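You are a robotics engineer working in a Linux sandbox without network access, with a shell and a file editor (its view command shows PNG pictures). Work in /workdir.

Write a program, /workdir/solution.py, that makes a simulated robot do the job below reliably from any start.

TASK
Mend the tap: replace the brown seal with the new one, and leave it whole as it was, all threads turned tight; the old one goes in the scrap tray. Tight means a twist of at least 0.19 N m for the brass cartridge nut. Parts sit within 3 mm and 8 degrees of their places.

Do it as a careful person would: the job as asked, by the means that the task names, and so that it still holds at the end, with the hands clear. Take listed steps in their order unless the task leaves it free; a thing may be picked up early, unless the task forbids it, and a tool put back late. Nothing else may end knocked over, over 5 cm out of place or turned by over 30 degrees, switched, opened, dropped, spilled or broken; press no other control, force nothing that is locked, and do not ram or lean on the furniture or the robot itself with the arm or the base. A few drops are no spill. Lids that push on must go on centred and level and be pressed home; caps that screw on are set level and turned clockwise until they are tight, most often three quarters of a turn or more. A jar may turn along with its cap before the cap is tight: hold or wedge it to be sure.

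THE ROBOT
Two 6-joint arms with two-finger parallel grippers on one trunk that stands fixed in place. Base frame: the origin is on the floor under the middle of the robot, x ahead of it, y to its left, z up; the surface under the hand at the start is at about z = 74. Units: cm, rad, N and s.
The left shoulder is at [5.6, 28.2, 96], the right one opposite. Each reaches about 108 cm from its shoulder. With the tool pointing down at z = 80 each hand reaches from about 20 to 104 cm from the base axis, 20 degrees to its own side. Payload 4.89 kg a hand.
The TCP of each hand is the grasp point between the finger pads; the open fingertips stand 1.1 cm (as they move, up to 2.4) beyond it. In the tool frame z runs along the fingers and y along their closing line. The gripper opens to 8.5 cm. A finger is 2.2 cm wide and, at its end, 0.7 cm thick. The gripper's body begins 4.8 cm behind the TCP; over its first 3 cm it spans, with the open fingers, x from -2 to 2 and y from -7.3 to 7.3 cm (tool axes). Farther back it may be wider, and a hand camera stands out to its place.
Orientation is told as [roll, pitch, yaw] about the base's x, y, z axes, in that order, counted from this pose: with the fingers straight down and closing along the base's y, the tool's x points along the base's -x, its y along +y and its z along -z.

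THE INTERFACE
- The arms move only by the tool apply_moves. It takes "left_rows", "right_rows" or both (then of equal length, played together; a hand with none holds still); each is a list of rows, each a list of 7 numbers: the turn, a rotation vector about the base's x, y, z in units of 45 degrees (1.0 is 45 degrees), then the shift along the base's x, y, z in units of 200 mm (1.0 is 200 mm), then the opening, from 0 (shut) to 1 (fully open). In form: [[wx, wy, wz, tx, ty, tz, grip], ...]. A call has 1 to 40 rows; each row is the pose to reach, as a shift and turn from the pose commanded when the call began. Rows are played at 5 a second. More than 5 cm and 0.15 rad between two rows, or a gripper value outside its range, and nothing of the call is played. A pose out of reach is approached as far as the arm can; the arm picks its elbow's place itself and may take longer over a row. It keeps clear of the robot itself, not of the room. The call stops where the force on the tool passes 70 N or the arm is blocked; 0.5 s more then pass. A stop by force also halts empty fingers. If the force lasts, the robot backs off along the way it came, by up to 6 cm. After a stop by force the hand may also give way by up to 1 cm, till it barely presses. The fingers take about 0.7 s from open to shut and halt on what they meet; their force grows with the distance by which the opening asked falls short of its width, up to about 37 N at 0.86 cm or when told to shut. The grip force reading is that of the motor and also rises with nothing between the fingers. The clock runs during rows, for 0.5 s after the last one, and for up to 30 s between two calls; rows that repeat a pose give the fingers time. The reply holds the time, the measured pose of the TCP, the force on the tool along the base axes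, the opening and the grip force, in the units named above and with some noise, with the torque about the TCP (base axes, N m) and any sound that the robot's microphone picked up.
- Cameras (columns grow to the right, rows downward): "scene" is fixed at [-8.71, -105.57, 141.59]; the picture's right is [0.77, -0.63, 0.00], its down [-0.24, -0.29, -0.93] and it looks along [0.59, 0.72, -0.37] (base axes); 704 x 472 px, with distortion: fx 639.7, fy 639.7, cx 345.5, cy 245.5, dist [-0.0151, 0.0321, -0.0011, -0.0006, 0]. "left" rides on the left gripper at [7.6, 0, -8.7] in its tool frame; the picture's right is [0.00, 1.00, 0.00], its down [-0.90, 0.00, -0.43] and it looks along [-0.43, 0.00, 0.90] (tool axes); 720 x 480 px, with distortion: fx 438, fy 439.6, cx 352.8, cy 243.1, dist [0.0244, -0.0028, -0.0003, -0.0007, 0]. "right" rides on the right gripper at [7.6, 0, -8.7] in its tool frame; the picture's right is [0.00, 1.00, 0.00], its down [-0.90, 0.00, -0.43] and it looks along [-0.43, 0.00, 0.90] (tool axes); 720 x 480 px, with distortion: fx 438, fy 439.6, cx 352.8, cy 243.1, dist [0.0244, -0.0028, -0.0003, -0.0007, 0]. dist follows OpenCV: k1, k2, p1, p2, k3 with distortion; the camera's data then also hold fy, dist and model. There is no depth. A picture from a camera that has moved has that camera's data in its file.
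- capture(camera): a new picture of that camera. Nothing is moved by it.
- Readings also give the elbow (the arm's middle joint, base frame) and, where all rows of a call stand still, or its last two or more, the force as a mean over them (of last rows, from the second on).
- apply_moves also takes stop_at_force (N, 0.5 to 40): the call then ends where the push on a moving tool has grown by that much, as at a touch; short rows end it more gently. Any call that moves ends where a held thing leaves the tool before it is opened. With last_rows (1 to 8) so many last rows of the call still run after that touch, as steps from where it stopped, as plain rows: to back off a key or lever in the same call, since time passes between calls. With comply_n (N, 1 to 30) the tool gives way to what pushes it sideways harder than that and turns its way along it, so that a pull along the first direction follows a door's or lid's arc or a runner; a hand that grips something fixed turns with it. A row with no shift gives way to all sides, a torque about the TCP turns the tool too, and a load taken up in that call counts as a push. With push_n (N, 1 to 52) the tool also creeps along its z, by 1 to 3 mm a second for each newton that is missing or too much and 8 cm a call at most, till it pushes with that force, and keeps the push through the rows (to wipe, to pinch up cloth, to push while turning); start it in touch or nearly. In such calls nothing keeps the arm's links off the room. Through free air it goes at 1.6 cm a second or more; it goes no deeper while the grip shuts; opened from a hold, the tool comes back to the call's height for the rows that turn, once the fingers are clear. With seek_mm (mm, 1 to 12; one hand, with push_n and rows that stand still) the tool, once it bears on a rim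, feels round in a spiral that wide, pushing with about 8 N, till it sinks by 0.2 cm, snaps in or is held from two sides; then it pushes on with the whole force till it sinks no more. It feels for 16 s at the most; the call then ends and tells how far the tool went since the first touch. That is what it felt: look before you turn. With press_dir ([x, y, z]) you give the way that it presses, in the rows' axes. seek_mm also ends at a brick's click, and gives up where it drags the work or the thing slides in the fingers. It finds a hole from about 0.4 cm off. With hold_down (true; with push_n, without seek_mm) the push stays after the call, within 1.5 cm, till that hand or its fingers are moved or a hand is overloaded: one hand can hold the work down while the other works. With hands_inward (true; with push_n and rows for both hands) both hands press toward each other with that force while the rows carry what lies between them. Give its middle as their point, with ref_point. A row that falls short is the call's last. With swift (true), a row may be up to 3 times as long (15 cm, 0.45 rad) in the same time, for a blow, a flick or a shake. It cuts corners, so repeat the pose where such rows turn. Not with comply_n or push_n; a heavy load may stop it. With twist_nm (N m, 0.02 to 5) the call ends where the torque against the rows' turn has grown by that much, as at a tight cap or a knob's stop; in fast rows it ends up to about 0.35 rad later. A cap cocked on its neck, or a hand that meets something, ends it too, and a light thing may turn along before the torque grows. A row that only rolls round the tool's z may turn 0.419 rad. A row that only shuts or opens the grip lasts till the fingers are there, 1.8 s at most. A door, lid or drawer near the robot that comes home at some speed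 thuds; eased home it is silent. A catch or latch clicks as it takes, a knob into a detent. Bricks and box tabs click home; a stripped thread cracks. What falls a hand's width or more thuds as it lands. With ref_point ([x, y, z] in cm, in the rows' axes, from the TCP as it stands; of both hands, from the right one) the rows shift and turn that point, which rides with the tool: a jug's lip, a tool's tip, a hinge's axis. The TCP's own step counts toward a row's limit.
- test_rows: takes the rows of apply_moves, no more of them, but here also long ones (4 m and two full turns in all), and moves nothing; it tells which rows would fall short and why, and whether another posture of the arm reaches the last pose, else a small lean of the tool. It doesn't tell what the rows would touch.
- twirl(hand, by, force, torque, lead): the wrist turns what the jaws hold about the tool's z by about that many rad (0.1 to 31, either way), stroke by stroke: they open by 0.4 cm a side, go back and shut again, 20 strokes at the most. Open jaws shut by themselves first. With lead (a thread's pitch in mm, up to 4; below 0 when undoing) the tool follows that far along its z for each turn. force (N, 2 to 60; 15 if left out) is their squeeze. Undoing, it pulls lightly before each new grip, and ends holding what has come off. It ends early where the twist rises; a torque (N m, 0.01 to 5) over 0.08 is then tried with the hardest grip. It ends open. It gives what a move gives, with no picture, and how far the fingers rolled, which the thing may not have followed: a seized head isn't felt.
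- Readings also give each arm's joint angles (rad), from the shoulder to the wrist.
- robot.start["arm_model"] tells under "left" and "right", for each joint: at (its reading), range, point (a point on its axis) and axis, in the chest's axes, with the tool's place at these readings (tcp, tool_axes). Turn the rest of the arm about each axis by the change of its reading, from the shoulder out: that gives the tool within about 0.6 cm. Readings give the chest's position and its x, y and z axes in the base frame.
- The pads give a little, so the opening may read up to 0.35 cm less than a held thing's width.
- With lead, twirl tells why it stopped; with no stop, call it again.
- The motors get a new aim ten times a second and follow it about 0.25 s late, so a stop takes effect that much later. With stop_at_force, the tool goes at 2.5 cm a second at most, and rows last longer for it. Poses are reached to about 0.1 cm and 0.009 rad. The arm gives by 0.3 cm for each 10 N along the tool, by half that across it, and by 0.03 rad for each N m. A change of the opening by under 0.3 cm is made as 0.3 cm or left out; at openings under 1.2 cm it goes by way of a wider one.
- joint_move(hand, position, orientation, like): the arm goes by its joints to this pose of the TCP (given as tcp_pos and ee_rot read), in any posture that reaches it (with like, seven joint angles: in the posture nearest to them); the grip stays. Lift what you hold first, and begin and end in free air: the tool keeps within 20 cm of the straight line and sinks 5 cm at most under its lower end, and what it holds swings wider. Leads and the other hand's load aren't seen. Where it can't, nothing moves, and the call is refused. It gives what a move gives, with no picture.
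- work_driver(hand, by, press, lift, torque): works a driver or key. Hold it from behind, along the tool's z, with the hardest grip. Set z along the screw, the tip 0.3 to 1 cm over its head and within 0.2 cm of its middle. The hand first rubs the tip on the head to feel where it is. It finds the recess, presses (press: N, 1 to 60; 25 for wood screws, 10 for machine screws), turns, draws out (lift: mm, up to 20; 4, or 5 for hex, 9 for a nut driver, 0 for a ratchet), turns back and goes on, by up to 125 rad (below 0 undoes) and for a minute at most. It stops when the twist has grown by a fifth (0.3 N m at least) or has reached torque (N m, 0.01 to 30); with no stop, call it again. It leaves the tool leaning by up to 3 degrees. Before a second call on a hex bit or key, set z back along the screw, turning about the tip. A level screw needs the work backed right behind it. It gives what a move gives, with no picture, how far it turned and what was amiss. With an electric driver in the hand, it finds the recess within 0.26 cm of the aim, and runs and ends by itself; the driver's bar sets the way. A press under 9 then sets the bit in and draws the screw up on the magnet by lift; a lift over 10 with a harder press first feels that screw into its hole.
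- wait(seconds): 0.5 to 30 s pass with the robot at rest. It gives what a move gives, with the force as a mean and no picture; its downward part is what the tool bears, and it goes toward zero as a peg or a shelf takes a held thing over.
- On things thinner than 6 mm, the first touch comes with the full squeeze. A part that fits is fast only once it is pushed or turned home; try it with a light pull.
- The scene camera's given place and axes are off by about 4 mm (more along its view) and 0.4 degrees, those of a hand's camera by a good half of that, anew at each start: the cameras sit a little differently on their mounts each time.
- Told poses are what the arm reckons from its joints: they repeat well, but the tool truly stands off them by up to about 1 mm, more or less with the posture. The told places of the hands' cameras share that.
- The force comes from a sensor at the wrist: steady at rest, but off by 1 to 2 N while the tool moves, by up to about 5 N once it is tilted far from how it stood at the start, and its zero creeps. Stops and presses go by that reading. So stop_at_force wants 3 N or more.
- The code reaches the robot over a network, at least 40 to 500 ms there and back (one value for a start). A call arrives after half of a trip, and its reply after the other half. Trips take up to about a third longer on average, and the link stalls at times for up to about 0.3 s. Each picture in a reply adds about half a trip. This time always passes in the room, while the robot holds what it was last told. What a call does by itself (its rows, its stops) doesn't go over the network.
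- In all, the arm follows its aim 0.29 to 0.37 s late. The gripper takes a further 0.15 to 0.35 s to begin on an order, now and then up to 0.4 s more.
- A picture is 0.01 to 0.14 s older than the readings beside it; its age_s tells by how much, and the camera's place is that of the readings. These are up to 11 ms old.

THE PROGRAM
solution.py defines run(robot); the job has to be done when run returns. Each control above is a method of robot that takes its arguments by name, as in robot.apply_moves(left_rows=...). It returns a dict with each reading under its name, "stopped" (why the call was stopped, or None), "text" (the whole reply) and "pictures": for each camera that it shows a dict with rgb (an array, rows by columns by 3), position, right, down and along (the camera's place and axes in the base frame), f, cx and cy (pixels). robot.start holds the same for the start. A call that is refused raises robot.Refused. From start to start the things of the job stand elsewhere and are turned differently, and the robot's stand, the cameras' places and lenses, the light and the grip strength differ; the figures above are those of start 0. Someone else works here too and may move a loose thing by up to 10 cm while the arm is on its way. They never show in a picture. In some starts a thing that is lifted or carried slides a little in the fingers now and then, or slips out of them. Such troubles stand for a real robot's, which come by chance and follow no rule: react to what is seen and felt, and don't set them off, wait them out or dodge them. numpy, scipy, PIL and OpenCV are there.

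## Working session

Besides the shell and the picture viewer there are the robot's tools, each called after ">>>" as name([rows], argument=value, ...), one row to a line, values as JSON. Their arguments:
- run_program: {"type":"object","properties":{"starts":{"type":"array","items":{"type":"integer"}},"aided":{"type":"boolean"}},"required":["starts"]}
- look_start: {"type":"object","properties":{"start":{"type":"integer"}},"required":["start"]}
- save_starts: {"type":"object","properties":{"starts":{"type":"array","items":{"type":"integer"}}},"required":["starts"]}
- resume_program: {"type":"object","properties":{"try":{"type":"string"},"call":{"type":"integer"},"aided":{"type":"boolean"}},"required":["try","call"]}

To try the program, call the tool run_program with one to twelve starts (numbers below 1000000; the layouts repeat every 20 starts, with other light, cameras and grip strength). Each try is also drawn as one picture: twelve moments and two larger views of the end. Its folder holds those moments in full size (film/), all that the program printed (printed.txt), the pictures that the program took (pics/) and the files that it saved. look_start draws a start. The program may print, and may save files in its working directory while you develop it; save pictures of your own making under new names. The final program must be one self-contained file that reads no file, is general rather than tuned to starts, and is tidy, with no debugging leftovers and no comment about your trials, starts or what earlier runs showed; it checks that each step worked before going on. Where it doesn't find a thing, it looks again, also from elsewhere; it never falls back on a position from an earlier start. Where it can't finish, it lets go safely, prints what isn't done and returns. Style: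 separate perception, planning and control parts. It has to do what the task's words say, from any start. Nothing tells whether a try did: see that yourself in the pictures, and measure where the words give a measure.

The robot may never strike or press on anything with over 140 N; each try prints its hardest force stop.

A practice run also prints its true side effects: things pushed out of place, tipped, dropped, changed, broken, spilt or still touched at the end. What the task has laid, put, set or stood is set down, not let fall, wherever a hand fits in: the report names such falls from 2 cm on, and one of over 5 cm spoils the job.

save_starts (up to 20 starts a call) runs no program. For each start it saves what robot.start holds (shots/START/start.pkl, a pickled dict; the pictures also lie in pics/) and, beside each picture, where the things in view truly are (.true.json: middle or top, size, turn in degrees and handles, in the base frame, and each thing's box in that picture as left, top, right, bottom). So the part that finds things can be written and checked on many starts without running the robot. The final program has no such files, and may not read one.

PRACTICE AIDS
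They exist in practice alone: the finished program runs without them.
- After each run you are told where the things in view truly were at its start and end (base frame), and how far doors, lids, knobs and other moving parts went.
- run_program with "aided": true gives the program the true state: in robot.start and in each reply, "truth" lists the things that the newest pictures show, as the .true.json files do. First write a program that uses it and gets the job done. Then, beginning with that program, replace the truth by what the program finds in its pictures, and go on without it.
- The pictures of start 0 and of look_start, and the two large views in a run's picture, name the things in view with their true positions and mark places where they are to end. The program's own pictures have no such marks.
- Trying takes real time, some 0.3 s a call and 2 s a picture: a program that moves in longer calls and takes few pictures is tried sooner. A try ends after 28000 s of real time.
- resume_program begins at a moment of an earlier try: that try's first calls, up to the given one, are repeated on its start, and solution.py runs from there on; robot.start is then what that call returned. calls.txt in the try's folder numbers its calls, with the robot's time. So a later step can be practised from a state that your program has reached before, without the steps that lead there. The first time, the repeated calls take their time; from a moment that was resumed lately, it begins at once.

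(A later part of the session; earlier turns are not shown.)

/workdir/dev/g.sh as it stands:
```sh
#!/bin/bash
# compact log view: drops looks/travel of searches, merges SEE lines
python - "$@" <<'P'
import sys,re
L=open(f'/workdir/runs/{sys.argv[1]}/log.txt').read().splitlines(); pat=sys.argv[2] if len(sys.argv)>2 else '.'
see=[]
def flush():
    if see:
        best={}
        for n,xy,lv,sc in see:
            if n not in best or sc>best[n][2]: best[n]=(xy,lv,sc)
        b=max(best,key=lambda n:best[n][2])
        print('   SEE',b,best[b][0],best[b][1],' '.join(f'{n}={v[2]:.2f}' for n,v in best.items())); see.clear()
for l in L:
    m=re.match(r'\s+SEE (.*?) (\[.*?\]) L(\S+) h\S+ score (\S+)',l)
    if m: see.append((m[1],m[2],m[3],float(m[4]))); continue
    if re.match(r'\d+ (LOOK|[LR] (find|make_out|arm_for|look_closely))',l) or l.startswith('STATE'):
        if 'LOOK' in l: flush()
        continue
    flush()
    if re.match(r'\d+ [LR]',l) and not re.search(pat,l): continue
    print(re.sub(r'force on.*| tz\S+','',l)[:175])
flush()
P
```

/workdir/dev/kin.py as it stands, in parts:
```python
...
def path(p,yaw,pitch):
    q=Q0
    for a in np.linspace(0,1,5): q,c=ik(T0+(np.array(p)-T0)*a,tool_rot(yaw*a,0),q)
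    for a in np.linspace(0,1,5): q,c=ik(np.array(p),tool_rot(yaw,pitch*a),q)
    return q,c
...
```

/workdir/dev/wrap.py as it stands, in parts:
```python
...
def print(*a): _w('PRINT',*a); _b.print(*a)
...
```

```bash
cd /workdir; c(){ sed -E 's/ e\[[^]]*\]//' | cut -c1-160; }; dev/g.sh 059_start8 '.' | sed -n '/^231 R/,$p' | grep -vE "SEE (old|scrap).*=0\.[012]| R scrap" | c | head -42; echo; dev/g.sh 059_start1 '.' | sed -n '/drop/,$p' | grep -vE "SEE (old|scrap).*=0\.[012]| R scrap|SEE scrap" | c | head -36
```

```text
233 L grip_seal_on_tap 550.5 p[67.93, 10.0, 95.03] f[0.5, -2.3, -0.4] a7.5 w7.51 g0.0 [68.5, 8.8, 86.2] T40 Y174 in[-6.15, -0.61, 6.44]  
234 L grip_seal_on_tap 555.8 p[67.95, 9.98, 84.82] f[1.0, -2.4, -0.3] a7.5 w7.51 g0.1 [68.5, 8.8, 86.2] T40 Y174 in[1.81, -0.55, 0.06]  
235 L grip_seal_on_tap 557.8 p[68.04, 10.09, 84.88] f[4.0, -1.8, 1.9] a3.2 w4.28 g38.9 [67.8, 8.8, 86.0] T25 Y175 in[1.68, 0.25, 0.31]  
236 L grip_seal_on_tap 560.1 p[68.04, 10.1, 84.86] f[0.9, -2.4, -0.5] a7.5 w7.48 g0.0 [67.9, 9.0, 84.3] T18 Y-179 in[0.24, 0.14, 1.21]  
237 L grip_seal_on_tap 562.6 p[67.95, 9.98, 94.96] f[0.9, -2.5, -0.8] a7.5 w7.48 g0.1 [67.9, 9.0, 84.3] T18 Y-179 in[-7.76, 0.03, 7.38]  
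238 L grip_seal_on_tap 563.9 p[67.95, 9.98, 94.96] f[0.7, -2.9, -1.2] a7.5 w7.48 g0.0 [67.9, 9.0, 84.3] T18 Y-179 in[-7.76, 0.03, 7.38]  
239 L grip_seal_on_tap 571.5 p[67.95, 9.98, 78.91] f[0.6, -2.0, -0.5] a7.5 w7.48 g0.0 [67.9, 9.0, 84.3] T18 Y-179 in[4.84, 0.06, -2.56]  
240 L grip_seal_on_tap 573.8 p[67.95, 10.0, 78.92] f[2.5, -4.2, -1.6] a3.2 w4.79 g39.4 [67.9, 9.0, 84.3] T18 Y-179 in[4.84, 0.07, -2.55]  
241 L grip_seal_on_tap 575.6 p[67.96, 10.01, 78.92] f[1.1, -2.4, -0.8] a7.5 w7.48 g0.1 [67.9, 9.0, 84.3] T18 Y-179 in[4.85, 0.07, -2.54]  
242 L grip_seal_on_tap 578.9 p[67.96, 9.97, 94.97] f[1.1, -2.7, -0.6] a7.5 w7.48 g0.0 [67.9, 9.0, 84.3] T18 Y-179 in[-7.77, 0.03, 7.38]  
PRINT Trying again to put the old seal in the scrap tray: it is neither on the bench nor on the column.
   SEE scrap tray [71.11, 38.76] 74.0 scrap tray=0.98
275 L grip_seal_on_tap 665.1 p[67.97, 10.0, 95.08] f[0.9, -2.2, -1.3] a7.5 w7.51 g0.2 [67.9, 9.0, 84.3] T18 Y-179 in[-7.82, 0.04, 7.49]  
276 L grip_seal_on_tap 670.4 p[68.0, 9.98, 84.81] f[1.3, -2.3, -0.3] a7.5 w7.51 g0.0 [67.9, 9.0, 84.3] T18 Y-179 in[0.21, 0.1, 1.09]  
277 L grip_seal_on_tap 672.4 p[67.88, 10.0, 84.82] f[-3.7, -1.5, -0.3] a3.2 w5.27 g40.2 [67.9, 8.9, 84.3] T18 Y-179 in[0.28, -0.02, 1.19]  
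278 L carry_seal_off 673.9 p[67.89, 9.94, 85.3] f[-3.4, -4.0, 1.1] a3.2 w5.27 g40.3 [67.9, 8.9, 84.8] T17 Y-179 in[0.25, -0.01, 1.13] SR 4  
279 L carry_seal_off 676.3 p[67.98, 9.98, 95.01] f[1.1, -2.5, -1.3] a3.2 w3.23 g3.5 [68.0, 8.8, 93.7] T18 Y-179 in[-0.29, -0.01, 1.74]  
280 L carry_seal_off 677.8 p[67.98, 9.98, 95.01] f[1.0, -2.5, -1.3] a3.2 w3.23 g3.8 [68.0, 8.8, 93.7] T18 Y-179 in[-0.29, -0.01, 1.74]  
281 L carry_seal_off 679.2 p[67.98, 9.98, 95.01] f[0.9, -2.6, -1.5] a3.2 w3.23 g4.1 [68.0, 8.8, 93.7] T18 Y-179 in[-0.29, -0.01, 1.74]  
PRINT [drop] [69.0, 16.0, 95.0]
282 L carry_seal_off 682.8 p[71.16, 38.48, 94.96] f[0.7, -2.4, -1.4] a3.2 w6.8 g0.0 [77.7, 26.8, 74.3] T0 Y-148 in[-4.36, -6.39, 23.37]  heard: thud
PRINT Trying again to put the old seal in the scrap tray: it slipped out of the fingers.
   SEE scrap tray [71.12, 38.81] 74.0 scrap tray=0.97
   SEE old seal [77.06, 26.72] 74.5 old seal=0.54
   SEE old seal [77.69, 26.47] 74.0 old seal=0.71
298 L reach_for 722.5 p[77.06, 26.75, 94.94] f[0.1, -1.1, -0.3] a8.5 w8.53 g0.1 [77.7, 26.8, 74.3] T0 Y-148 in[-0.6, 0.19, 20.64]  
299 L reach_for 724.5 p[77.78, 26.51, 94.95] f[-0.5, -0.4, -0.8] a7.3 w7.31 g0.1 [77.7, 26.8, 74.3] T0 Y-148 in[0.24, 0.35, 20.65]  
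300 L reach_for 727.2 p[77.73, 26.47, 80.94] f[-0.1, -0.2, -0.2] a7.3 w7.31 g0.1 [77.7, 26.8, 74.3] T0 Y-148 in[0.22, 0.31, 6.64]  
301 L reach_for 730.0 p[77.7, 26.48, 76.47] f[0.1, -0.6, -0.3] a7.3 w7.31 g0.0 [77.7, 26.8, 74.3] T0 Y-148 in[0.18, 0.28, 2.17]  
302 L pick_anyhow 732.0 p[77.79, 26.53, 77.01] f[-0.6, 0.7, 9.6] a3.2 w3.2 g2.4 [77.8, 26.8, 74.3] T0 Y-147 in[0.15, 0.24, 2.71]  
303 L pick_anyhow 733.5 p[77.79, 26.53, 77.01] f[-0.7, 1.0, 9.8] a3.2 w3.2 g2.3 [77.8, 26.8, 74.3] T0 Y-147 in[0.15, 0.24, 2.71]  
304 L lay_down 735.9 p[77.67, 26.47, 95.01] f[0.0, -0.8, -0.4] a3.2 w3.16 g0.0 [77.8, 26.8, 74.3] T0 Y-147 in[0.11, 0.49, 20.71]  
PRINT Trying again to put the old seal in the scrap tray: it slipped out of the fingers.
   SEE scrap tray [71.12, 38.83] 74.0 scrap tray=0.96
   SEE old seal [77.07, 26.7] 74.5 old seal=0.51
   SEE old seal [77.73, 26.52] 74.0 old seal=0.70
320 L reach_for 772.7 p[77.04, 26.67, 94.99] f[-0.4, -0.5, -0.8] a8.5 w8.47 g0.0 [77.8, 26.8, 74.3] T0 Y-147 in[-0.68, 0.23, 20.69]  
321 L reach_for 774.7 p[77.72, 26.49, 95.03] f[-0.9, -0.3, -0.3] a7.3 w7.28 g0.0 [77.8, 26.8, 74.3] T0 Y-147 in[0.21, 0.43, 20.73]  
322 L reach_for 777.4 p[77.77, 26.53, 80.92] f[-1.1, -0.6, -0.2] a7.3 w7.28 g0.1 [77.8, 26.8, 74.3] T0 Y-147 in[0.16, 0.27, 6.62]  
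323 L reach_for 780.2 p[77.74, 26.51, 76.45] f[-0.7, -0.7, -0.2] a7.3 w7.28 g0.2 [77.8, 26.8, 74.3] T0 Y-147 in[0.12, 0.29, 2.15]  
324 L pick_anyhow 781.7 p[77.84, 26.53, 77.04] f[-1.0, -0.8, 2.5] a3.2 w3.2 g0.4 [77.8, 26.8, 74.3] T0 Y-147 in[0.21, 0.2, 2.74] SR 1  
325 L pick_anyhow 783.2 p[77.84, 26.53, 77.04] f[-1.2, -1.1, 2.9] a3.2 w3.2 g0.4 [77.8, 26.8, 74.3] T0 Y-147 in[0.21, 0.21, 2.74]  

PRINT [drop] [69.0, 4.0, 95.0]
134 L carry_seal_off 311.0 p[71.04, 23.84, 94.96] f[0.5, -1.3, 2.5] a3.2 w6.8 g0.1 [68.9, 4.1, 74.3] T0 Y-179 in[1.84, 2.06, 28.52]  heard: thud
PRINT Trying again to put the old seal in the scrap tray: it slipped out of the fingers.
   SEE old seal [68.51, 3.97] 74.5 old seal=0.51
   SEE old seal [68.93, 4.32] 74.0 old seal=0.62
144 R reach_for 334.8 p[68.89, 4.32, 80.9] f[0.1, -0.5, 0.4] a7.3 w7.32 g0.1 [68.9, 4.1, 74.3] T0 Y-179 in[0.15, -0.2, 6.6]  
145 R reach_for 337.6 p[68.87, 4.27, 76.51] f[-0.3, -0.7, 0.5] a7.3 w7.32 g0.4 [68.9, 4.1, 74.3] T0 Y-179 in[0.08, -0.16, 2.21]  
146 R pick_anyhow 339.9 p[68.89, 4.31, 76.96] f[-1.6, -2.5, 10.6] a3.2 w3.25 g2.8 [68.9, 4.1, 74.3] T0 Y-179 in[0.12, -0.17, 2.66]  
147 R pick_anyhow 341.3 p[68.89, 4.31, 76.96] f[-1.3, -2.5, 10.7] a3.2 w3.25 g2.8 [68.9, 4.1, 74.3] T0 Y-179 in[0.12, -0.17, 2.66]  
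148 R lay_down 342.6 p[68.86, 4.3, 82.46] f[0.2, -0.2, -0.4] a3.2 w3.15 g0.1 [68.9, 4.1, 74.3] T0 Y-179 in[0.11, -0.18, 8.16] SR 3  held thing left the tool
PRINT Trying again to put the old seal in the scrap tray: it slipped out of the fingers.
   SEE old seal [68.55, 3.96] 74.5 old seal=0.53
   SEE old seal [68.89, 4.28] 74.0 old seal=0.60
160 R reach_for 374.0 p[68.83, 4.31, 80.97] f[0.1, -0.3, 0.5] a7.3 w7.32 g0.0 [68.9, 4.1, 74.3] T0 Y-179 in[0.09, -0.19, 6.67]  
161 R reach_for 377.0 p[68.86, 4.28, 76.47] f[-0.5, -0.4, 0.8] a7.3 w7.32 g0.4 [68.9, 4.1, 74.3] T0 Y-179 in[0.08, -0.16, 2.17]  
162 R pick_anyhow 379.0 p[68.78, 4.39, 76.95] f[-4.2, -0.2, 11.7] a3.2 w3.25 g2.3 [68.9, 4.1, 74.3] T0 Y-179 in[0.1, -0.31, 2.65]  
163 R pick_anyhow 380.5 p[68.78, 4.38, 76.95] f[-4.0, -0.5, 11.7] a3.2 w3.25 g2.0 [68.9, 4.1, 74.3] T0 Y-179 in[0.09, -0.31, 2.65]  
164 R lay_down 383.0 p[68.89, 4.31, 95.0] f[0.6, -0.7, 0.0] a3.2 w3.15 g0.1 [68.9, 4.1, 74.3] T0 Y-179 in[0.13, -0.25, 20.7]  
PRINT Trying again to put the old seal in the scrap tray: it slipped out of the fingers.
   SEE old seal [68.58, 3.92] 74.5 old seal=0.52
   SEE old seal [68.92, 4.34] 74.0 old seal=0.61
176 R reach_for 412.9 p[68.95, 4.35, 80.95] f[0.4, -0.2, 0.8] a7.3 w7.32 g0.0 [68.9, 4.1, 74.3] T0 Y-179 in[0.18, -0.18, 6.65]  
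177 R reach_for 415.7 p[68.98, 4.34, 76.48] f[0.2, -0.2, 0.4] a7.3 w7.32 g0.0 [68.9, 4.1, 74.3] T0 Y-179 in[0.21, -0.14, 2.18]  
178 R pick_anyhow 418.0 p[68.95, 4.43, 76.97] f[-1.4, 0.6, 11.5] a3.2 w3.12 g2.8 [68.9, 4.1, 74.3] T0 Y-179 in[0.27, -0.24, 2.67]  
179 R pick_anyhow 419.4 p[68.95, 4.43, 76.97] f[-1.6, 0.2, 11.3] a3.2 w3.12 g2.7 [68.9, 4.1, 74.3] T0 Y-179 in[0.27, -0.24, 2.67]  
180 R pick_anyhow 422.1 p[68.93, 4.42, 76.97] f[0.8, -0.8, 0.5] a7.3 w7.28 g0.1 [68.9, 4.1, 74.3] T0 Y-179 in[0.24, -0.25, 2.67]  
PRINT Trying again to put the old seal in the scrap tray: the fingers did not find it.
   SEE old seal [68.6, 3.95] 74.5 old seal=0.54
   SEE old seal [68.92, 4.32] 74.0 old seal=0.61
192 R reach_for 453.4 p[68.89, 4.33, 80.93] f[0.4, -0.7, 0.5] a7.3 w7.28 g0.1 [68.9, 4.1, 74.3] T0 Y-179 in[0.13, -0.2, 6.63]  
193 R reach_for 456.2 p[68.94, 4.3, 76.49] f[-0.4, -0.4, 2.1] a7.3 w7.28 g0.4 [68.9, 4.1, 74.3] T0 Y-179 in[0.15, -0.13, 2.19]  
194 R pick_anyhow 458.8 p[68.99, 4.34, 76.97] f[-0.9, -1.1, 11.6] a3.2 w3.19 g0.1 [68.9, 4.1, 74.3] T0 Y-179 in[0.23, -0.15, 2.67]  
195 R pick_anyhow 460.2 p[68.99, 4.34, 76.97] f[-1.0, -0.9, 11.6] a3.2 w3.19 g0.3 [68.9, 4.1, 74.3] T0 Y-179 in[0.23, -0.15, 2.67]  
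196 R pick_anyhow 462.7 p[68.96, 4.36, 76.99] f[0.1, -0.7, 0.6] a7.3 w7.32 g0.1 [68.9, 4.1, 74.3] T0 Y-179 in[0.21, -0.18, 2.69]  
PRINT Trying again to put the old seal in the scrap tray: the fingers did not find it.
   SEE old seal [68.56, 3.89] 74.5 old seal=0.50
```

```bash
cd /workdir; c(){ sed -E 's/ e\[[^]]*\]//' | cut -c1-170; }; dev/g.sh 059_start7 '.' | sed -n '/STEP fit the new/,$p' | sed -n '/drop/,$p' | c | head -8; grep -A8 "drop. .68.0, 8.0" runs/059_start7/log.txt | cut -c1-200 | tail -6;  dev/g.sh 059_start14 '.' | sed -n '/STEP put the old/,$p' | grep -vE "SEE (old|scrap).*=0\.[012]| R scrap|SEE scrap|reach_for" | c | head -40; dev/g.sh 059_start9 '.' | c | sed -n '/STEP take off the lever/,$p' | head -20
```

```text
PRINT [drop] [68.0, 8.0, 83.0]
251 R lower 633.1 p[67.96, 8.01, 79.39] f[1.4, 0.5, -1.6] a3.2 w6.88 g0.1 [67.9, 9.0, 78.9] T0 Y-180 in[0.23, -0.06, 1.08]  
PRINT Trying again to fit the new seal: it slipped out of the fingers.
PRINT Trying again to fit the new seal: the right arm was stopped on its way.
PRINT Trying again to fit the new seal: the right arm was stopped on its way.
PRINT Trying again to fit the new seal: the right arm was stopped on its way.
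PRINT Trying again to fit the new seal: the right arm was stopped on its way.
PRINT Trying again to fit the new seal: the right arm was stopped on its way.
252 R look_closely 635.3 p[67.95, 8.08, 83.78] e[-0.01, 0.87, -1.58] f[5.0, 0.0, -5.7] tz0.87 a3.2 w4.08 g29.6 [67.9, 9.0, 78.9] T0 Y-180 in[-3.15, -0.03, 3.84] SR 5  force on the tool passed its limi
PRINT Trying again to fit the new seal: the right arm was stopped on its way.
253 R look_closely 636.7 p[67.99, 8.15, 83.89] e[-0.01, 0.85, -1.58] f[3.6, 1.6, -7.7] tz-0.48 a3.2 w4.08 g29.6 [67.9, 9.0, 78.9] T0 Y-180 in[-3.17, -0.05, 3.94] SR 3  force on the tool passed its lim
PRINT Trying again to fit the new seal: the right arm was stopped on its way.
254 R look_closely 638.2 p[67.96, 8.24, 84.64] e[-0.01, 0.82, -1.58] f[3.5, 0.5, -9.5] tz0.2 a3.2 w4.08 g29.5 [67.9, 9.0, 78.9] T0 Y-180 in[-3.7, -0.0, 4.46] SR 3  force on the tool passed its limit a
PRINT Trying again to fit the new seal: the right arm was stopped on its way.
STEP put the old seal in the scrap tray
336 L grip_seal_on_tap 765.5 p[68.01, -5.12, 95.0] f[2.0, 2.3, -0.7] a7.5 w7.52 g0.1 [68.0, -6.0, 78.9] T0 Y-180 in[-12.05, 0.1, 10.71]  
337 L grip_seal_on_tap 773.0 p[68.0, -5.14, 78.93] f[2.0, 1.8, -0.3] a7.5 w7.52 g0.0 [68.0, -6.0, 78.9] T0 Y-180 in[0.51, -0.0, 0.69]  
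338 L grip_seal_on_tap 774.7 p[68.0, -5.14, 78.93] f[2.3, 1.8, -0.5] a3.2 w5.29 g35.2 [68.0, -6.0, 79.0] T0 Y-180 in[0.59, -0.0, 0.63]  
339 L carry_seal_off 779.2 p[68.03, -5.1, 87.5] f[1.9, 2.0, -1.2] a3.2 w5.29 g35.6 [68.0, -6.0, 87.6] T0 Y-180 in[0.64, 0.03, 0.64]  
340 L carry_seal_off 781.2 p[68.01, -5.08, 95.07] f[2.0, 1.5, -1.2] a3.2 w3.1 g5.3 [68.0, -6.1, 94.2] T1 Y-180 in[-0.05, 0.01, 1.34]  
341 L carry_seal_off 782.5 p[68.0, -5.08, 95.07] f[1.9, 1.7, -1.2] a3.2 w3.1 g4.9 [68.0, -6.1, 94.2] T1 Y-180 in[-0.05, -0.0, 1.34]  
342 L carry_seal_off 783.8 p[68.0, -5.08, 95.07] f[2.2, 1.6, -1.0] a3.2 w3.1 g5.5 [68.0, -6.1, 94.2] T1 Y-180 in[-0.05, -0.0, 1.34]  
343 L carry_seal_off 785.7 p[68.01, -5.08, 95.07] f[2.0, 1.7, -0.9] a7.3 w7.31 g0.0 [67.9, -6.0, 84.4] T19 Y-180 in[-7.8, 0.1, 7.34]  
PRINT Trying again to put the old seal in the scrap tray: the fingers did not find it.
372 L grip_seal_on_tap 848.9 p[67.97, -5.1, 94.99] f[1.9, 2.0, -0.7] a7.5 w7.52 g0.1 [67.9, -6.0, 84.4] T19 Y-180 in[-7.73, 0.06, 7.3]  
373 L grip_seal_on_tap 854.0 p[68.02, -5.07, 84.88] f[2.1, 1.8, -0.3] a7.5 w7.52 g0.1 [67.9, -6.0, 84.4] T19 Y-180 in[0.2, 0.12, 1.03]  
374 L grip_seal_on_tap 855.9 p[67.87, -5.09, 84.88] f[-2.3, 2.9, -0.5] a3.2 w5.26 g36.0 [67.9, -6.0, 84.4] T19 Y-180 in[0.19, -0.03, 1.01]  
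375 L carry_seal_off 857.9 p[68.04, -5.07, 87.44] f[2.1, 1.9, -1.1] a3.2 w5.26 g36.0 [68.0, -6.0, 86.9] T19 Y-180 in[0.16, 0.04, 1.06]  
376 L carry_seal_off 859.1 p[68.02, -5.08, 94.98] f[1.6, 2.0, -1.1] a3.2 w3.35 g4.0 [68.0, -6.2, 93.9] T20 Y-180 in[-0.15, 0.02, 1.55] SR 4  held thing left
377 L carry_seal_off 860.4 p[68.03, -5.07, 94.98] f[1.9, 2.1, -0.6] a3.2 w3.2 g0.0 [69.8, -25.8, 75.7] T31 Y-108 in[-2.19, -1.69, 28.23]  heard: thud
378 L carry_seal_off 861.7 p[68.03, -5.07, 94.98] f[2.0, 2.1, -1.0] a3.2 w3.2 g0.1 [70.5, -25.6, 74.3] T0 Y-119 in[-3.41, -2.39, 28.95]  
379 L carry_seal_off 863.7 p[68.03, -5.07, 94.98] f[1.9, 1.9, -0.7] a7.3 w7.31 g0.2 [70.5, -25.6, 74.3] T0 Y-119 in[-3.41, -2.39, 28.95]  
PRINT Trying again to put the old seal in the scrap tray: the fingers did not find it.
   SEE old seal [70.12, -25.41] 74.5 old seal=0.49
   SEE old seal [70.55, -25.78] 74.0 old seal=0.61
391 R pick_anyhow 891.2 p[70.47, -25.76, 76.48] f[-0.5, 0.0, 1.3] a3.2 w3.31 g3.7 [70.5, -25.7, 74.4] T0 Y-121 in[-0.04, 0.05, 2.08]  
392 R pick_anyhow 892.5 p[70.47, -25.76, 76.48] f[-0.5, 0.0, 1.6] a3.2 w3.31 g4.3 [70.5, -25.7, 74.3] T0 Y-121 in[-0.04, 0.05, 2.18]  
PRINT [drop] [71.0, -26.0, 79.0]
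393 R lay_down 895.5 p[70.55, -25.73, 94.99] f[-0.1, 0.4, 0.1] a3.2 w6.8 g0.1 [70.5, -25.7, 74.3] T0 Y-122 in[0.05, -0.01, 20.69]  
PRINT Trying again to put the old seal in the scrap tray: it slipped out of the fingers.
   SEE old seal [70.21, -25.46] 74.5 old seal=0.52
   SEE old seal [70.61, -25.84] 74.0 old seal=0.63
407 R pick_anyhow 927.5 p[70.63, -25.91, 76.57] f[-0.3, -0.3, 3.2] a3.2 w3.35 g3.9 [70.6, -25.9, 74.3] T0 Y-123 in[0.03, 0.02, 2.27]  
408 R pick_anyhow 928.8 p[70.63, -25.91, 76.57] f[-0.2, -0.2, 3.2] a3.2 w3.35 g4.1 [70.6, -25.9, 74.3] T0 Y-123 in[0.03, 0.02, 2.27]  
409 R lay_down 931.2 p[70.58, -25.82, 94.97] f[-0.1, 0.5, -0.2] a3.2 w3.31 g3.7 [70.5, -25.8, 92.8] T0 Y-123 in[0.08, 0.03, 2.17]  
410 R lay_down 935.1 p[56.01, 16.0, 94.99] f[-0.4, 0.3, 0.1] a3.2 w3.31 g3.3 [55.9, 16.0, 92.8] T0 Y-128 in[0.1, 0.0, 2.19]  
411 R lay_down 937.4 p[56.03, 15.92, 81.45] f[-0.3, 0.6, 0.7] a3.2 w3.31 g3.5 [55.9, 15.9, 79.2] T0 Y-128 in[0.12, -0.02, 2.25]  
412 R lay_down 941.9 p[56.05, 15.91, 76.38] f[-0.4, 0.2, 1.5] a3.2 w3.31 g3.4 [55.9, 15.9, 74.4] T0 Y-128 in[0.14, -0.01, 1.98] SR 20  
413 R lay_down 943.8 p[56.05, 15.91, 76.39] f[-0.3, 0.4, 0.5] a7.3 w7.31 g0.0 [55.9, 15.9, 74.3] T0 Y-128 in[0.14, -0.01, 2.09]  
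414 R lay_down 945.1 p[56.01, 15.89, 82.33] f[-0.3, 0.7, 0.2] a7.3 w7.31 g0.0 [55.9, 15.9, 74.3] T0 Y-128 in[0.08, 0.01, 8.03]  
   SEE old seal [56.09, 15.77] 74.0 old seal=0.84
426 R pick_anyhow 977.9 p[56.09, 15.8, 76.48] f[-0.7, 1.1, 1.7] a3.2 w3.28 g4.1 [55.9, 15.8, 74.4] T0 Y-129 in[0.2, -0.0, 2.08]  
427 R pick_anyhow 979.2 p[56.09, 15.8, 76.48] f[-0.6, 0.8, 1.7] a3.2 w3.28 g3.8 [55.9, 15.8, 74.4] T0 Y-129 in[0.2, -0.0, 2.08]  
428 R lay_down 980.8 p[56.01, 15.97, 81.42] f[-0.2, 0.8, -0.2] a3.2 w3.28 g3.7 [55.9, 16.0, 79.3] T0 Y-129 in[0.12, 0.02, 2.12]  
STEP take off the lever
12 R see_on_tap 25.0 p[62.87, -1.1, 97.01] f[0.1, -0.6, -0.1] a8.5 w8.51 g0.2 [63.0, -1.0, 88.7] T0 Y-180 in[-0.11, 0.12, 8.31]  
   SEE lever [62.93, -1.1] 87.5 lever=0.88
14 R reach_for 26.7 p[62.88, -1.09, 94.59] f[0.3, -0.6, 0.1] a6.4 w6.41 g0.1 [63.0, -1.0, 88.7] T0 Y-180 in[-0.11, 0.09, 5.89]  
15 R reach_for 29.7 p[62.87, -1.1, 90.03] f[-0.4, -0.3, 0.3] a6.4 w6.41 g0.0 [63.0, -1.0, 88.7] T0 Y-180 in[-0.13, 0.1, 1.33]  
16 R grip_on_tap 31.7 p[62.87, -1.02, 90.06] f[0.1, -0.2, 0.4] a0.0 w4.4 g37.7 [63.0, -1.0, 88.7] T0 Y-180 in[-0.13, 0.02, 1.36]  
17 R lift_off 34.1 p[62.88, -1.05, 92.0] f[0.4, -0.3, -1.7] a0.0 w4.4 g38.0 [63.0, -1.1, 90.7] T0 Y-180 in[-0.12, -0.05, 1.3]  heard: pop
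18 R lift_off 35.5 p[62.86, -1.07, 94.96] f[0.2, -0.4, -1.1] a0.0 w4.4 g38.2 [63.0, -1.1, 93.6] T0 Y-180 in[-0.14, -0.03, 1.36]  
19 R lay_down 38.5 p[38.83, -4.05, 94.97] f[0.5, -0.2, 0.1] a0.0 w3.28 g1.0 [30.25, -29.67, 77.1] T57 Y170 in[8.54, -25.72, 17.75] SR 10  held thing left th
PRINT Trying again to take off the lever: it slipped out of the fingers.
   SEE lever@90 [58.17, 7.86] 74.5 lever=0.00 lever@180=0.32 lever@90=0.35
   SEE lever@180 [56.79, -5.42] 74.5 lever=0.00 lever@180=0.35 lever@90=0.32
   SEE lever@90 [61.73, 2.71] 74.5 lever=0.00 lever@180=0.41 lever@90=0.43
   SEE J-lever@180 [58.52, 2.06] 74.6 J-lever=0.00 J-lever@180=0.15 J-lever@90=0.14
   SEE lever [56.27, 6.28] 75.2 lever=0.00
   SEE lever@180 [58.28, 4.07] 74.5 lever=0.00 lever@180=0.26 lever@90=0.23
   SEE lever@180 [22.77, 32.34] 74.5 lever=0.04 lever@180=0.13 lever@90=0.12
   SEE lever@90 [57.18, 4.85] 74.5 lever=0.00 lever@180=0.23 lever@90=0.26
   SEE lever@180 [59.02, -7.17] 74.5 lever=0.00 lever@180=0.27 lever@90=0.21
   SEE lever@180 [58.0, -7.63] 74.5 lever=0.00 lever@180=0.32 lever@90=0.26
```

```bash
cd /workdir; dev/g.sh 059_start9 'xx' | sed -n '/slipped/,$p' | sed -n 11,14p; grep -m1 -E "^(2[0-9]|3[0-9]) R" runs/059_start9/log.txt | cut -c1-200;  grep -E "^(5[0-9]) R" runs/059_start9/log.txt | cut -c1-170 | head -3; python dev/m.py 059_start9 3 0.6 'lever find'; python - <<'P'
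from PIL import Image
im=Image.open('/workdir/pics/a.png'); im.crop((0,0,1296,288*3)).save('/workdir/pics/b.png')
P
```

```text
   SEE lever@180 [58.0, -7.63] 74.5 lever=0.00 lever@180=0.32 lever@90=0.26
   SEE lever@90 [54.79, -8.48] 74.5 lever=0.00 lever@180=0.13 lever@90=0.31
   SEE lever [61.62, -1.33] 87.5 lever=0.00
   SEE lever [62.66, 0.02] 87.5 lever=0.00
20 R find 40.5 p[48.84, -1.08, 105.0] e[0.0, -0.0, -0.0] f[0.2, -0.2, 0.2] tz-0.02 a8.5 w8.51 g0.2 [26.54, -30.61, 75.3] T0 Y-157 in[22.27, -29.72, 29.54]  
51 R see_on_tap 107.0 p[62.9, -1.1, 97.02] e[-0.0, -0.0, -1.25] f[0.1, -0.3, -0.2] tz0.0 a8.5 w8.51 g0.1 [26.54, -30.61, 75.3] T0 Y-157 in[-16.65, -43.74, 21.78]  
53 R see_on_tap 109.7 p[62.91, -1.1, 97.02] e[-0.0, -0.0, -2.08] f[0.2, -0.9, 0.3] tz0.0 a8.5 w8.51 g0.1 [26.54, -30.61, 75.3] T0 Y-157 in[-43.4, -17.46, 21.84]  
55 R see_on_tap 115.1 p[62.91, -1.1, 97.04] e[0.0, -0.0, 0.32] f[0.2, -0.4, -0.1] tz0.01 a8.5 w8.51 g0.0 [26.54, -30.61, 75.3] T0 Y-157 in[43.84, -16.66, 21.62]  
67 (1296, 6624)
```

View /workdir/pics/b.png

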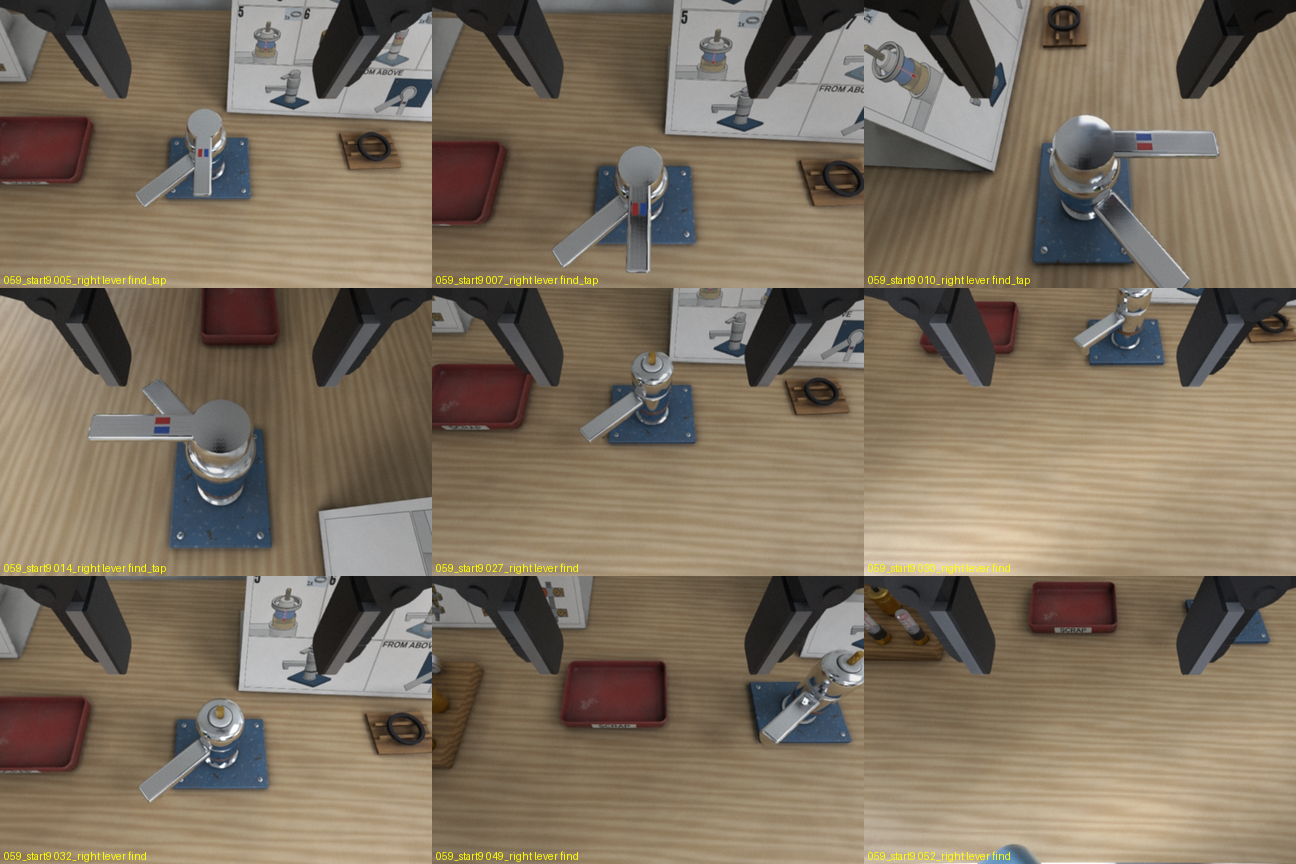

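```bash
cd /workdir; python - <<'P'
from PIL import Image
im=Image.open('/workdir/pics/a.png'); im.crop((0,288*3,1296,288*5)).save('/workdir/pics/b.png')
P
grep -E " R find " runs/059_start9/log.txt | head -12 | cut -c1-80
```

```text
20 R find 40.5 p[48.84, -1.08, 105.0] e[0.0, -0.0, -0.0] f[0.2, -0.2, 0.2] tz-0.
22 R find 44.0 p[32.85, 6.93, 105.01] e[0.0, -0.0, -0.0] f[0.3, -0.6, 0.0] tz-0.
24 R find 48.1 p[57.89, -1.11, 105.02] e[0.0, -0.0, -0.0] f[0.0, 0.0, 0.1] tz-0.
36 R find 75.1 p[61.83, 2.75, 94.97] e[-0.0, -0.0, -0.87] f[0.4, -0.6, -0.2] tz-
37 R find 77.9 p[50.8, 22.89, 105.0] e[0.0, 0.0, -0.0] f[0.5, -0.5, 0.0] tz0.0 a
39 R find 81.6 p[30.87, 26.92, 104.98] e[0.0, -0.0, -0.0] f[0.6, -0.7, 0.4] tz0.
41 R find 86.3 p[64.85, 18.9, 104.98] e[0.0, 0.0, -0.0] f[0.0, -0.4, 0.1] tz0.01
43 R find 91.3 p[62.84, -19.09, 105.0] e[0.0, -0.0, -0.0] f[0.3, 0.0, -0.3] tz0.
45 R find 94.8 p[48.9, -27.06, 104.97] e[0.0, -0.0, -0.0] f[0.6, 0.0, 0.0] tz0.0
47 R find 98.7 p[30.82, -21.08, 105.0] e[0.0, -0.0, -0.0] f[1.2, -0.7, 0.1] tz0.
60 R find 126.8 p[48.86, -1.06, 105.01] e[0.0, 0.0, -0.0] f[0.8, -0.5, -0.1] tz0
62 R find 130.5 p[32.88, 6.95, 104.95] e[0.0, 0.0, 0.0] f[0.5, -0.8, -0.3] tz0.0
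```

View /workdir/pics/b.png

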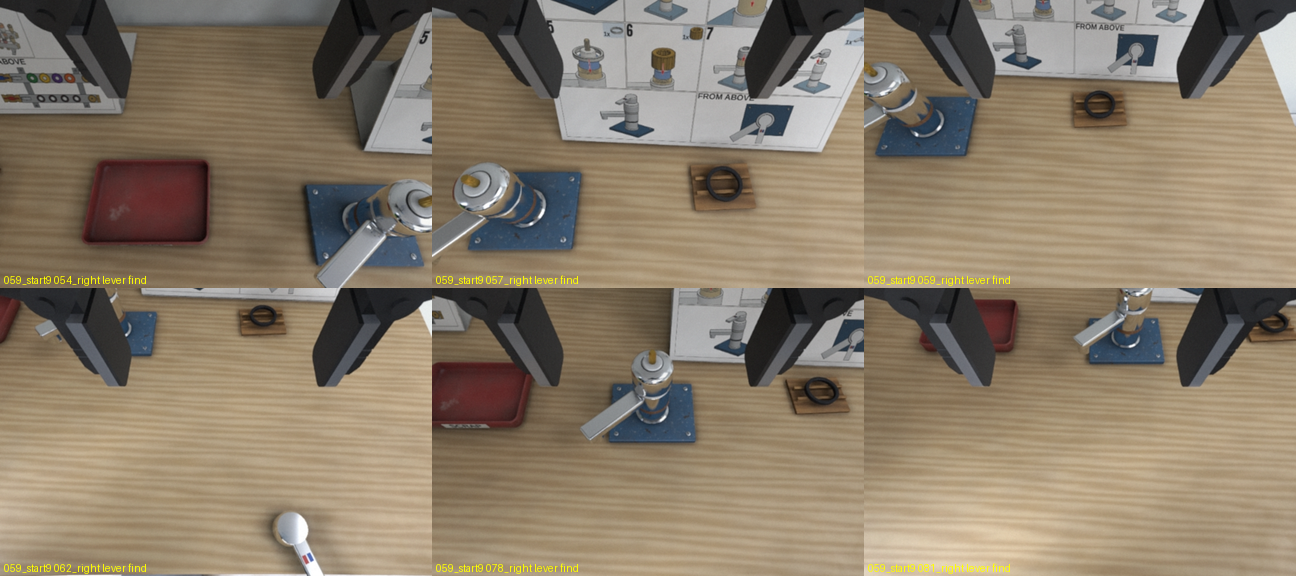

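```bash
cd /workdir; c(){ sed -E 's/ e\[[^]]*\]//' | cut -c1-165; }; dev/g.sh 059_start0 '.' | sed -n '/STEP put back the lever/,$p' | sed -n '/drop/,$p' | grep -vE "SEE.*[0-9] 74.5 |reach_for|see_on" | c | head -32; echo;  dev/g.sh 059_start14 '.' | sed -n '/STEP take off the nut/,/STEP take off the bear/p' | sed -n '/lay_down/,$p' | grep -vE "SEE.*[0-9] 74.5 |reach_for|see_on" | c | head -14
```

```text
PRINT [drop] [62.0, 3.0, 95.0]
331 R put_on 724.7 p[67.93, 3.95, 94.96] f[0.1, -0.6, -0.2] a0.0 w5.92 g0.0 [53.64, 0.55, 75.3] T180 Y-146 in[14.29, -3.52, 19.64]  
PRINT Trying again to put back the lever: it slipped out of the fingers.
   SEE lever@180 [48.26, -3.19] 74.5 lever=0.00 lever@180=0.75 lever@90=0.43
   SEE J-lever@180 [48.22, -3.35] 74.0 J-lever=0.00 J-lever@180=0.77 J-lever@90=0.28
343 R pick_anyhow 754.7 p[51.58, -1.12, 76.52] f[-0.1, -0.3, 0.2] a0.0 w2.0 g36.3 [53.74, 0.35, 75.3] T180 Y-146 in[-2.61, -0.0, 1.21]  
344 R hand_over 756.1 p[51.54, -1.12, 86.53] f[0.1, -0.9, -1.1] a0.0 w0.0 g25.9 [54.44, 0.85, 75.3] T180 Y-146 in[-3.5, 0.02, 11.23] SR 4  held thing left th
PRINT Trying again to put back the lever: it slipped out of the fingers.
   SEE lever@180 [48.99, -2.83] 74.5 lever=0.00 lever@180=0.72 lever@90=0.43
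   SEE J-lever@180 [48.97, -2.99] 74.0 J-lever=0.00 J-lever@180=0.79 J-lever@90=0.28
357 R pick_anyhow 787.9 p[52.35, -0.76, 76.52] f[0.7, -1.1, 0.4] a0.0 w2.0 g36.7 [54.57, 0.7, 75.3] T180 Y-147 in[-2.65, -0.02, 1.22]  
358 R hand_over 790.3 p[52.33, -0.75, 95.03] f[0.4, -1.0, -2.1] a0.0 w2.0 g37.1 [54.47, 0.7, 93.8] T180 Y-147 in[-2.58, 0.02, 1.23]  
359 R hand_over 793.5 p[52.01, -3.71, 111.99] f[0.1, -1.2, -1.9] a0.0 w2.0 g36.8 [53.83, -5.53, 110.8] T180 Y135 in[-2.58, 0.0, 1.2]  
360 R hand_over 797.0 p[51.96, -3.68, 111.97] f[1.1, 0.4, -2.6] a0.0 w2.0 g37.1 [49.04, -1.68, 112.0] T90 Y-9 in[3.48, 0.04, -0.64]  
361 L hand_over 801.8 p[59.37, 9.42, 111.98] f[-1.7, 1.8, 1.1] a6.4 w6.4 g0.2 [49.14, -1.78, 112.0] T90 Y-9 in[-0.68, -0.09, 15.16]  
362 L hand_over 804.6 p[50.87, 0.88, 112.02] f[-1.3, 0.9, 1.2] a6.4 w6.4 g0.1 [49.17, -1.51, 112.0] T90 Y-12 in[-0.49, 0.01, 2.89]  
363 L hand_over 806.6 p[50.88, 0.9, 112.02] f[-1.1, 1.5, 4.5] a0.0 w4.4 g36.4 [51.9, 1.08, 112.0] T90 Y-83 in[-0.6, 0.02, -0.84]  
364 R hand_over 808.4 p[51.96, -3.7, 112.0] f[1.3, 0.7, -1.6] a4.0 w4.03 g0.0 [50.6, 0.63, 111.9] T90 Y-59 in[4.02, -0.1, 2.11]  
365 R hand_over 810.5 p[46.31, -9.39, 112.02] f[1.5, 0.8, -1.9] a4.0 w4.03 g0.1 [50.65, 0.6, 111.9] T90 Y-58 in[3.98, -0.17, 10.14]  
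366 R hand_over 815.3 p[40.67, -15.01, 112.01] f[0.4, -0.9, -0.4] a4.0 w4.03 g0.0 [50.55, 0.6, 111.9] T90 Y-58 in[-9.88, 15.61, 0.19]  
367 R hand_over 816.5 p[40.67, -15.01, 112.0] f[0.5, -0.6, -0.7] a4.0 w4.03 g0.2 [50.55, 0.6, 111.9] T90 Y-58 in[-9.88, 15.61, 0.21]  
368 R hand_over 820.3 p[39.96, -55.02, 112.0] f[0.3, -0.6, 0.0] a8.5 w8.51 g0.0 [50.6, 0.63, 111.9] T90 Y-59 in[-10.75, 55.63, 0.19]  
369 L lay_down 825.4 p[46.7, 0.94, 101.62] f[-1.7, -1.4, -1.1] a0.0 w4.4 g35.9 [46.23, 1.3, 100.6] T35 Y-128 in[0.0, 0.1, 1.17]  
370 L lay_down 829.0 p[44.04, 0.94, 94.93] f[-0.3, 0.3, 0.3] a0.0 w4.4 g36.2 [44.1, 0.84, 93.7] T0 Y179 in[0.06, 0.1, 1.23]  
371 L lay_down 831.4 p[43.98, 0.96, 81.51] f[-0.4, 0.1, 0.7] a0.0 w4.4 g36.4 [44.1, 0.94, 80.2] T0 Y179 in[0.12, 0.02, 1.31]  
372 L lay_down 835.8 p[43.98, 0.96, 76.56] f[-0.4, -0.3, 0.7] a0.0 w4.4 g37.2 [44.1, 0.94, 75.3] T0 Y179 in[0.12, 0.02, 1.26] SR 19  
373 L lay_down 837.5 p[43.98, 0.96, 76.56] f[-0.4, 0.1, 0.7] a6.4 w6.44 g0.1 [44.1, 0.94, 75.3] T0 Y179 in[0.12, 0.02, 1.26]  
374 L lay_down 838.9 p[44.01, 0.97, 82.57] f[-0.2, 0.4, 0.0] a6.4 w6.44 g0.1 [44.1, 0.94, 75.3] T0 Y179 in[0.07, 0.04, 7.27]  
   SEE J-lever [44.17, 0.83] 74.0 J-lever=0.78 J-lever@180=0.45 J-lever@90=0.36
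   SEE lever [44.22, 0.81] 74.0 lever=0.95
389 R pick_for_fitting 880.1 p[44.21, 0.81, 76.63] f[0.3, -1.3, 0.0] a0.0 w4.4 g36.2 [44.0, 0.84, 75.3] T0 Y179 in[0.21, 0.03, 1.33]  
390 R put_on 882.5 p[44.2, 0.8, 95.0] f[0.3, -0.7, -2.0] a0.0 w4.4 g37.0 [44.0, 0.78, 93.5] T2 Y178 in[0.2, -0.02, 1.5]  

199 R lay_down 420.6 p[62.5, -4.21, 95.01] f[-0.1, 0.2, -0.5] a0.0 w0.43 g1.6 [38.9, 9.3, 76.5] T90 Y-179 in[-22.82, 14.64, 18.63] SR 6  held thing left the
PRINT Trying again to take off the nut: it slipped out of the fingers.
   SEE nut@180 [55.59, -23.29] 74.5 nut=0.00 nut@180=0.01 nut@90=0.00
   SEE nut@90 [38.58, 8.99] 74.5 nut=0.21 nut@180=0.20 nut@90=0.91
   SEE J-nut@90 [39.06, 10.23] 74.0 J-nut=0.14 J-nut@180=0.08 J-nut@90=0.61
214 R pick_anyhow 458.2 p[39.05, 10.26, 77.49] f[0.1, 0.5, 0.2] a0.0 w2.99 g34.6 [38.9, 10.6, 76.5] T92 Y-170 in[0.36, -0.09, 0.99]  
215 R pick_anyhow 459.9 p[39.05, 10.26, 77.49] f[-0.4, 0.2, -0.1] a6.9 w6.91 g0.1 [38.9, 10.0, 76.5] T90 Y-170 in[-0.23, -0.19, 0.99]  
PRINT Trying again to take off the nut: the fingers did not find it.
   SEE nut@180 [56.63, -27.05] 74.5 nut=0.01 nut@180=0.02 nut@90=0.00
   SEE nut@90 [38.59, 8.97] 74.5 nut=0.18 nut@180=0.16 nut@90=0.99
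   SEE J-nut@90 [39.69, 8.42] 74.0 J-nut=0.13 J-nut@180=0.08 J-nut@90=0.60
230 R pick_anyhow 493.5 p[39.86, 8.56, 81.28] f[-1.1, -1.2, 26.8] a0.0 w0.0 g26.2 [40.5, 9.2, 76.4] T90 Y-139 in[-0.86, 0.07, 4.89]  
231 R pick_anyhow 496.0 p[39.86, 8.55, 81.28] f[-0.3, 0.3, -0.1] a6.9 w6.95 g0.1 [41.0, 8.7, 76.5] T90 Y-139 in[-0.92, -0.63, 4.79]  
PRINT Trying again to take off the nut: the fingers did not find it.
```

```bash
cd /workdir; for d in runs/0{3[4-9],4[01],58,59}_*; do grep -m2 " L carry_seal_off" $d/log.txt 2>/dev/null | awk -v d=$(basename $d) '{printf "%s %s %s %s %s|", (NR==1?d:""), $7, $(NF>21?0:0)?"":"", $16,$17} END{if(NR)print ""}'; done | column -c 200 | head -30; grep -E "^(19[89]|20[01]) L" runs/059_start10/log.txt | cut -c1-250;  grep -E "^ *(19[89]|20[01]) " runs/059_start10/calls.txt
```

```text
198 L grip_seal_on_tap 439.9 p[62.93, 4.97, 78.92] e[0.0, 0.9, 1.57] f[-1.6, -1.7, 0.6] tz0.19 a7.5 w7.52 g0.2 [63.0, 4.0, 78.9] T0 Y-180 in[0.59, -0.07, 0.77]  
199 L grip_seal_on_tap 441.8 p[62.95, 4.99, 78.95] e[0.0, 0.9, 1.57] f[-0.1, -1.0, 1.3] tz0.18 a3.2 w5.27 g34.9 [62.9, 4.0, 79.1] T3 Y-180 in[0.73, 0.05, 0.68]  
200 L carry_seal_off 444.8 p[63.0, 5.01, 83.29] e[0.0, 0.9, 1.57] f[-1.1, -1.3, 0.8] tz0.2 a3.2 w5.27 g34.9 [63.0, 4.0, 83.4] T3 Y-180 in[0.71, 0.0, 0.72] SR 12  force on the tool changed by as much as was 
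201 L carry_seal_off 447.0 p[62.9, 4.96, 94.94] e[-0.0, 0.9, 1.57] f[-1.2, -1.5, -0.2] tz0.14 a3.2 w3.11 g0.0 [63.1, 3.8, 84.8] T6 Y-179 in[-7.19, -0.17, 7.24] SR 5  held thing left the tool; the commanded pose 
198 439.9 s apply_moves
199 441.8 s apply_moves
200 444.8 s apply_moves
201 447.0 s apply_movesbash: column: command not found
```

```bash
cd /workdir; python - <<'P'
import glob,re,os
for d in sorted(glob.glob('runs/0[3-5]*')):
    if not os.path.exists(d+'/log.txt'): continue
    L=[l for l in open(d+'/log.txt') if ' L carry_seal_off' in l][:3]
    if len(L)==3: print(os.path.basename(d)[:11],' | '.join(re.search(r'p\[\S+ \S+ (\S+)\]',l)[1][:4]+' '+re.search(r' w\S+ g\S+',l)[0]+' '+(re.search(r' T\d+',l) or [''])[0]+(' SR' if 'SR' in l else '') for l in L))
P
```

```text
041_start11 87.5  w5.27 g36.8  T0 | 94.9  w3.24 g3.8  T0 SR | 95.0  w3.24 g3.8  T0
041_start12 87.4  w5.29 g44.8  T1 | 94.7  w3.33 g3.2  T2 SR | 94.9  w3.33 g2.9  T1
041_start7 87.5  w5.28 g32.6  T0 | 94.9  w3.36 g3.0  T0 | 94.9  w3.36 g2.8  T0
041_start9 82.5  w5.29 g37.6  T0 SR | 94.6  w3.16 g3.5  T1 SR | 94.9  w3.25 g3.8  T1
058_start13 87.4  w5.28 g31.7  T1 | 95.0  w3.36 g3.3  T1 | 95.0  w3.36 g3.3  T1
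058_start14 87.4  w5.29 g35.4  T1 | 95.0  w3.31 g3.3  T1 | 95.0  w3.31 g3.4  T1
058_start15 87.4  w5.28 g32.4  T1 | 94.9  w3.28 g3.5  T1 SR | 94.9  w3.28 g4.0  T1
058_start16 87.5  w5.28 g37.0  T0 | 94.9  w3.35 g3.3  T1 SR | 94.8  w3.35 g3.4  T1
058_start17 82.4  w5.28 g36.3  T1 SR | 94.7  w3.08 g3.4  T1 SR | 94.7  w3.28 g4.3  T1
058_start18 87.4  w5.28 g34.2  T0 | 95.0  w3.53 g3.0  T1 SR | 94.9  w3.29 g3.6  T1
058_start19 87.4  w5.28 g32.4  T0 | 94.8  w3.35 g4.0  T1 SR | 94.8  w3.27 g3.7  T1
059_start0 87.4  w5.29 g36.6  T0 | 94.8  w3.37 g3.6  T1 SR | 94.8  w3.37 g3.0  T1
059_start1 82.6  w5.28 g38.8  T1 SR | 94.7  w3.33 g3.6  T1 SR | 94.7  w3.33 g2.9  T1
059_start10 83.2  w5.27 g34.9  T3 SR | 94.9  w3.11 g0.0  T6 SR | 94.9  w3.17 g0.0  T20
059_start14 87.5  w5.29 g35.6  T0 | 95.0  w3.1 g5.3  T1 | 95.0  w3.1 g4.9  T1
059_start2 87.5  w5.29 g30.7  T1 | 94.8  w3.37 g2.8  T1 SR | 94.8  w3.37 g3.9  T1
059_start3 82.4  w5.28 g36.5  T3 SR | 94.8  w3.14 g4.9  T7 SR | 94.9  w3.26 g4.4  T7
059_start4 87.4  w5.28 g39.7  T3 | 94.5  w3.31 g3.4  T3 SR | 94.9  w3.31 g3.1  T3
059_start5 87.4  w5.28 g31.8  T0 | 94.9  w3.31 g3.5  T1 SR | 94.9  w3.31 g4.0  T1
059_start6 87.4  w5.27 g39.5  T0 | 94.9  w3.28 g3.6  T0 | 94.9  w3.28 g3.3  T0
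059_start7 82.5  w5.28 g32.5  T0 SR | 94.8  w3.31 g3.3  T0 SR | 94.9  w3.31 g3.2  T0
059_start8 87.4  w5.27 g40.1  T0 | 94.5  w3.13 g4.9  T0 SR | 94.9  w3.09 g5.4  T0
```

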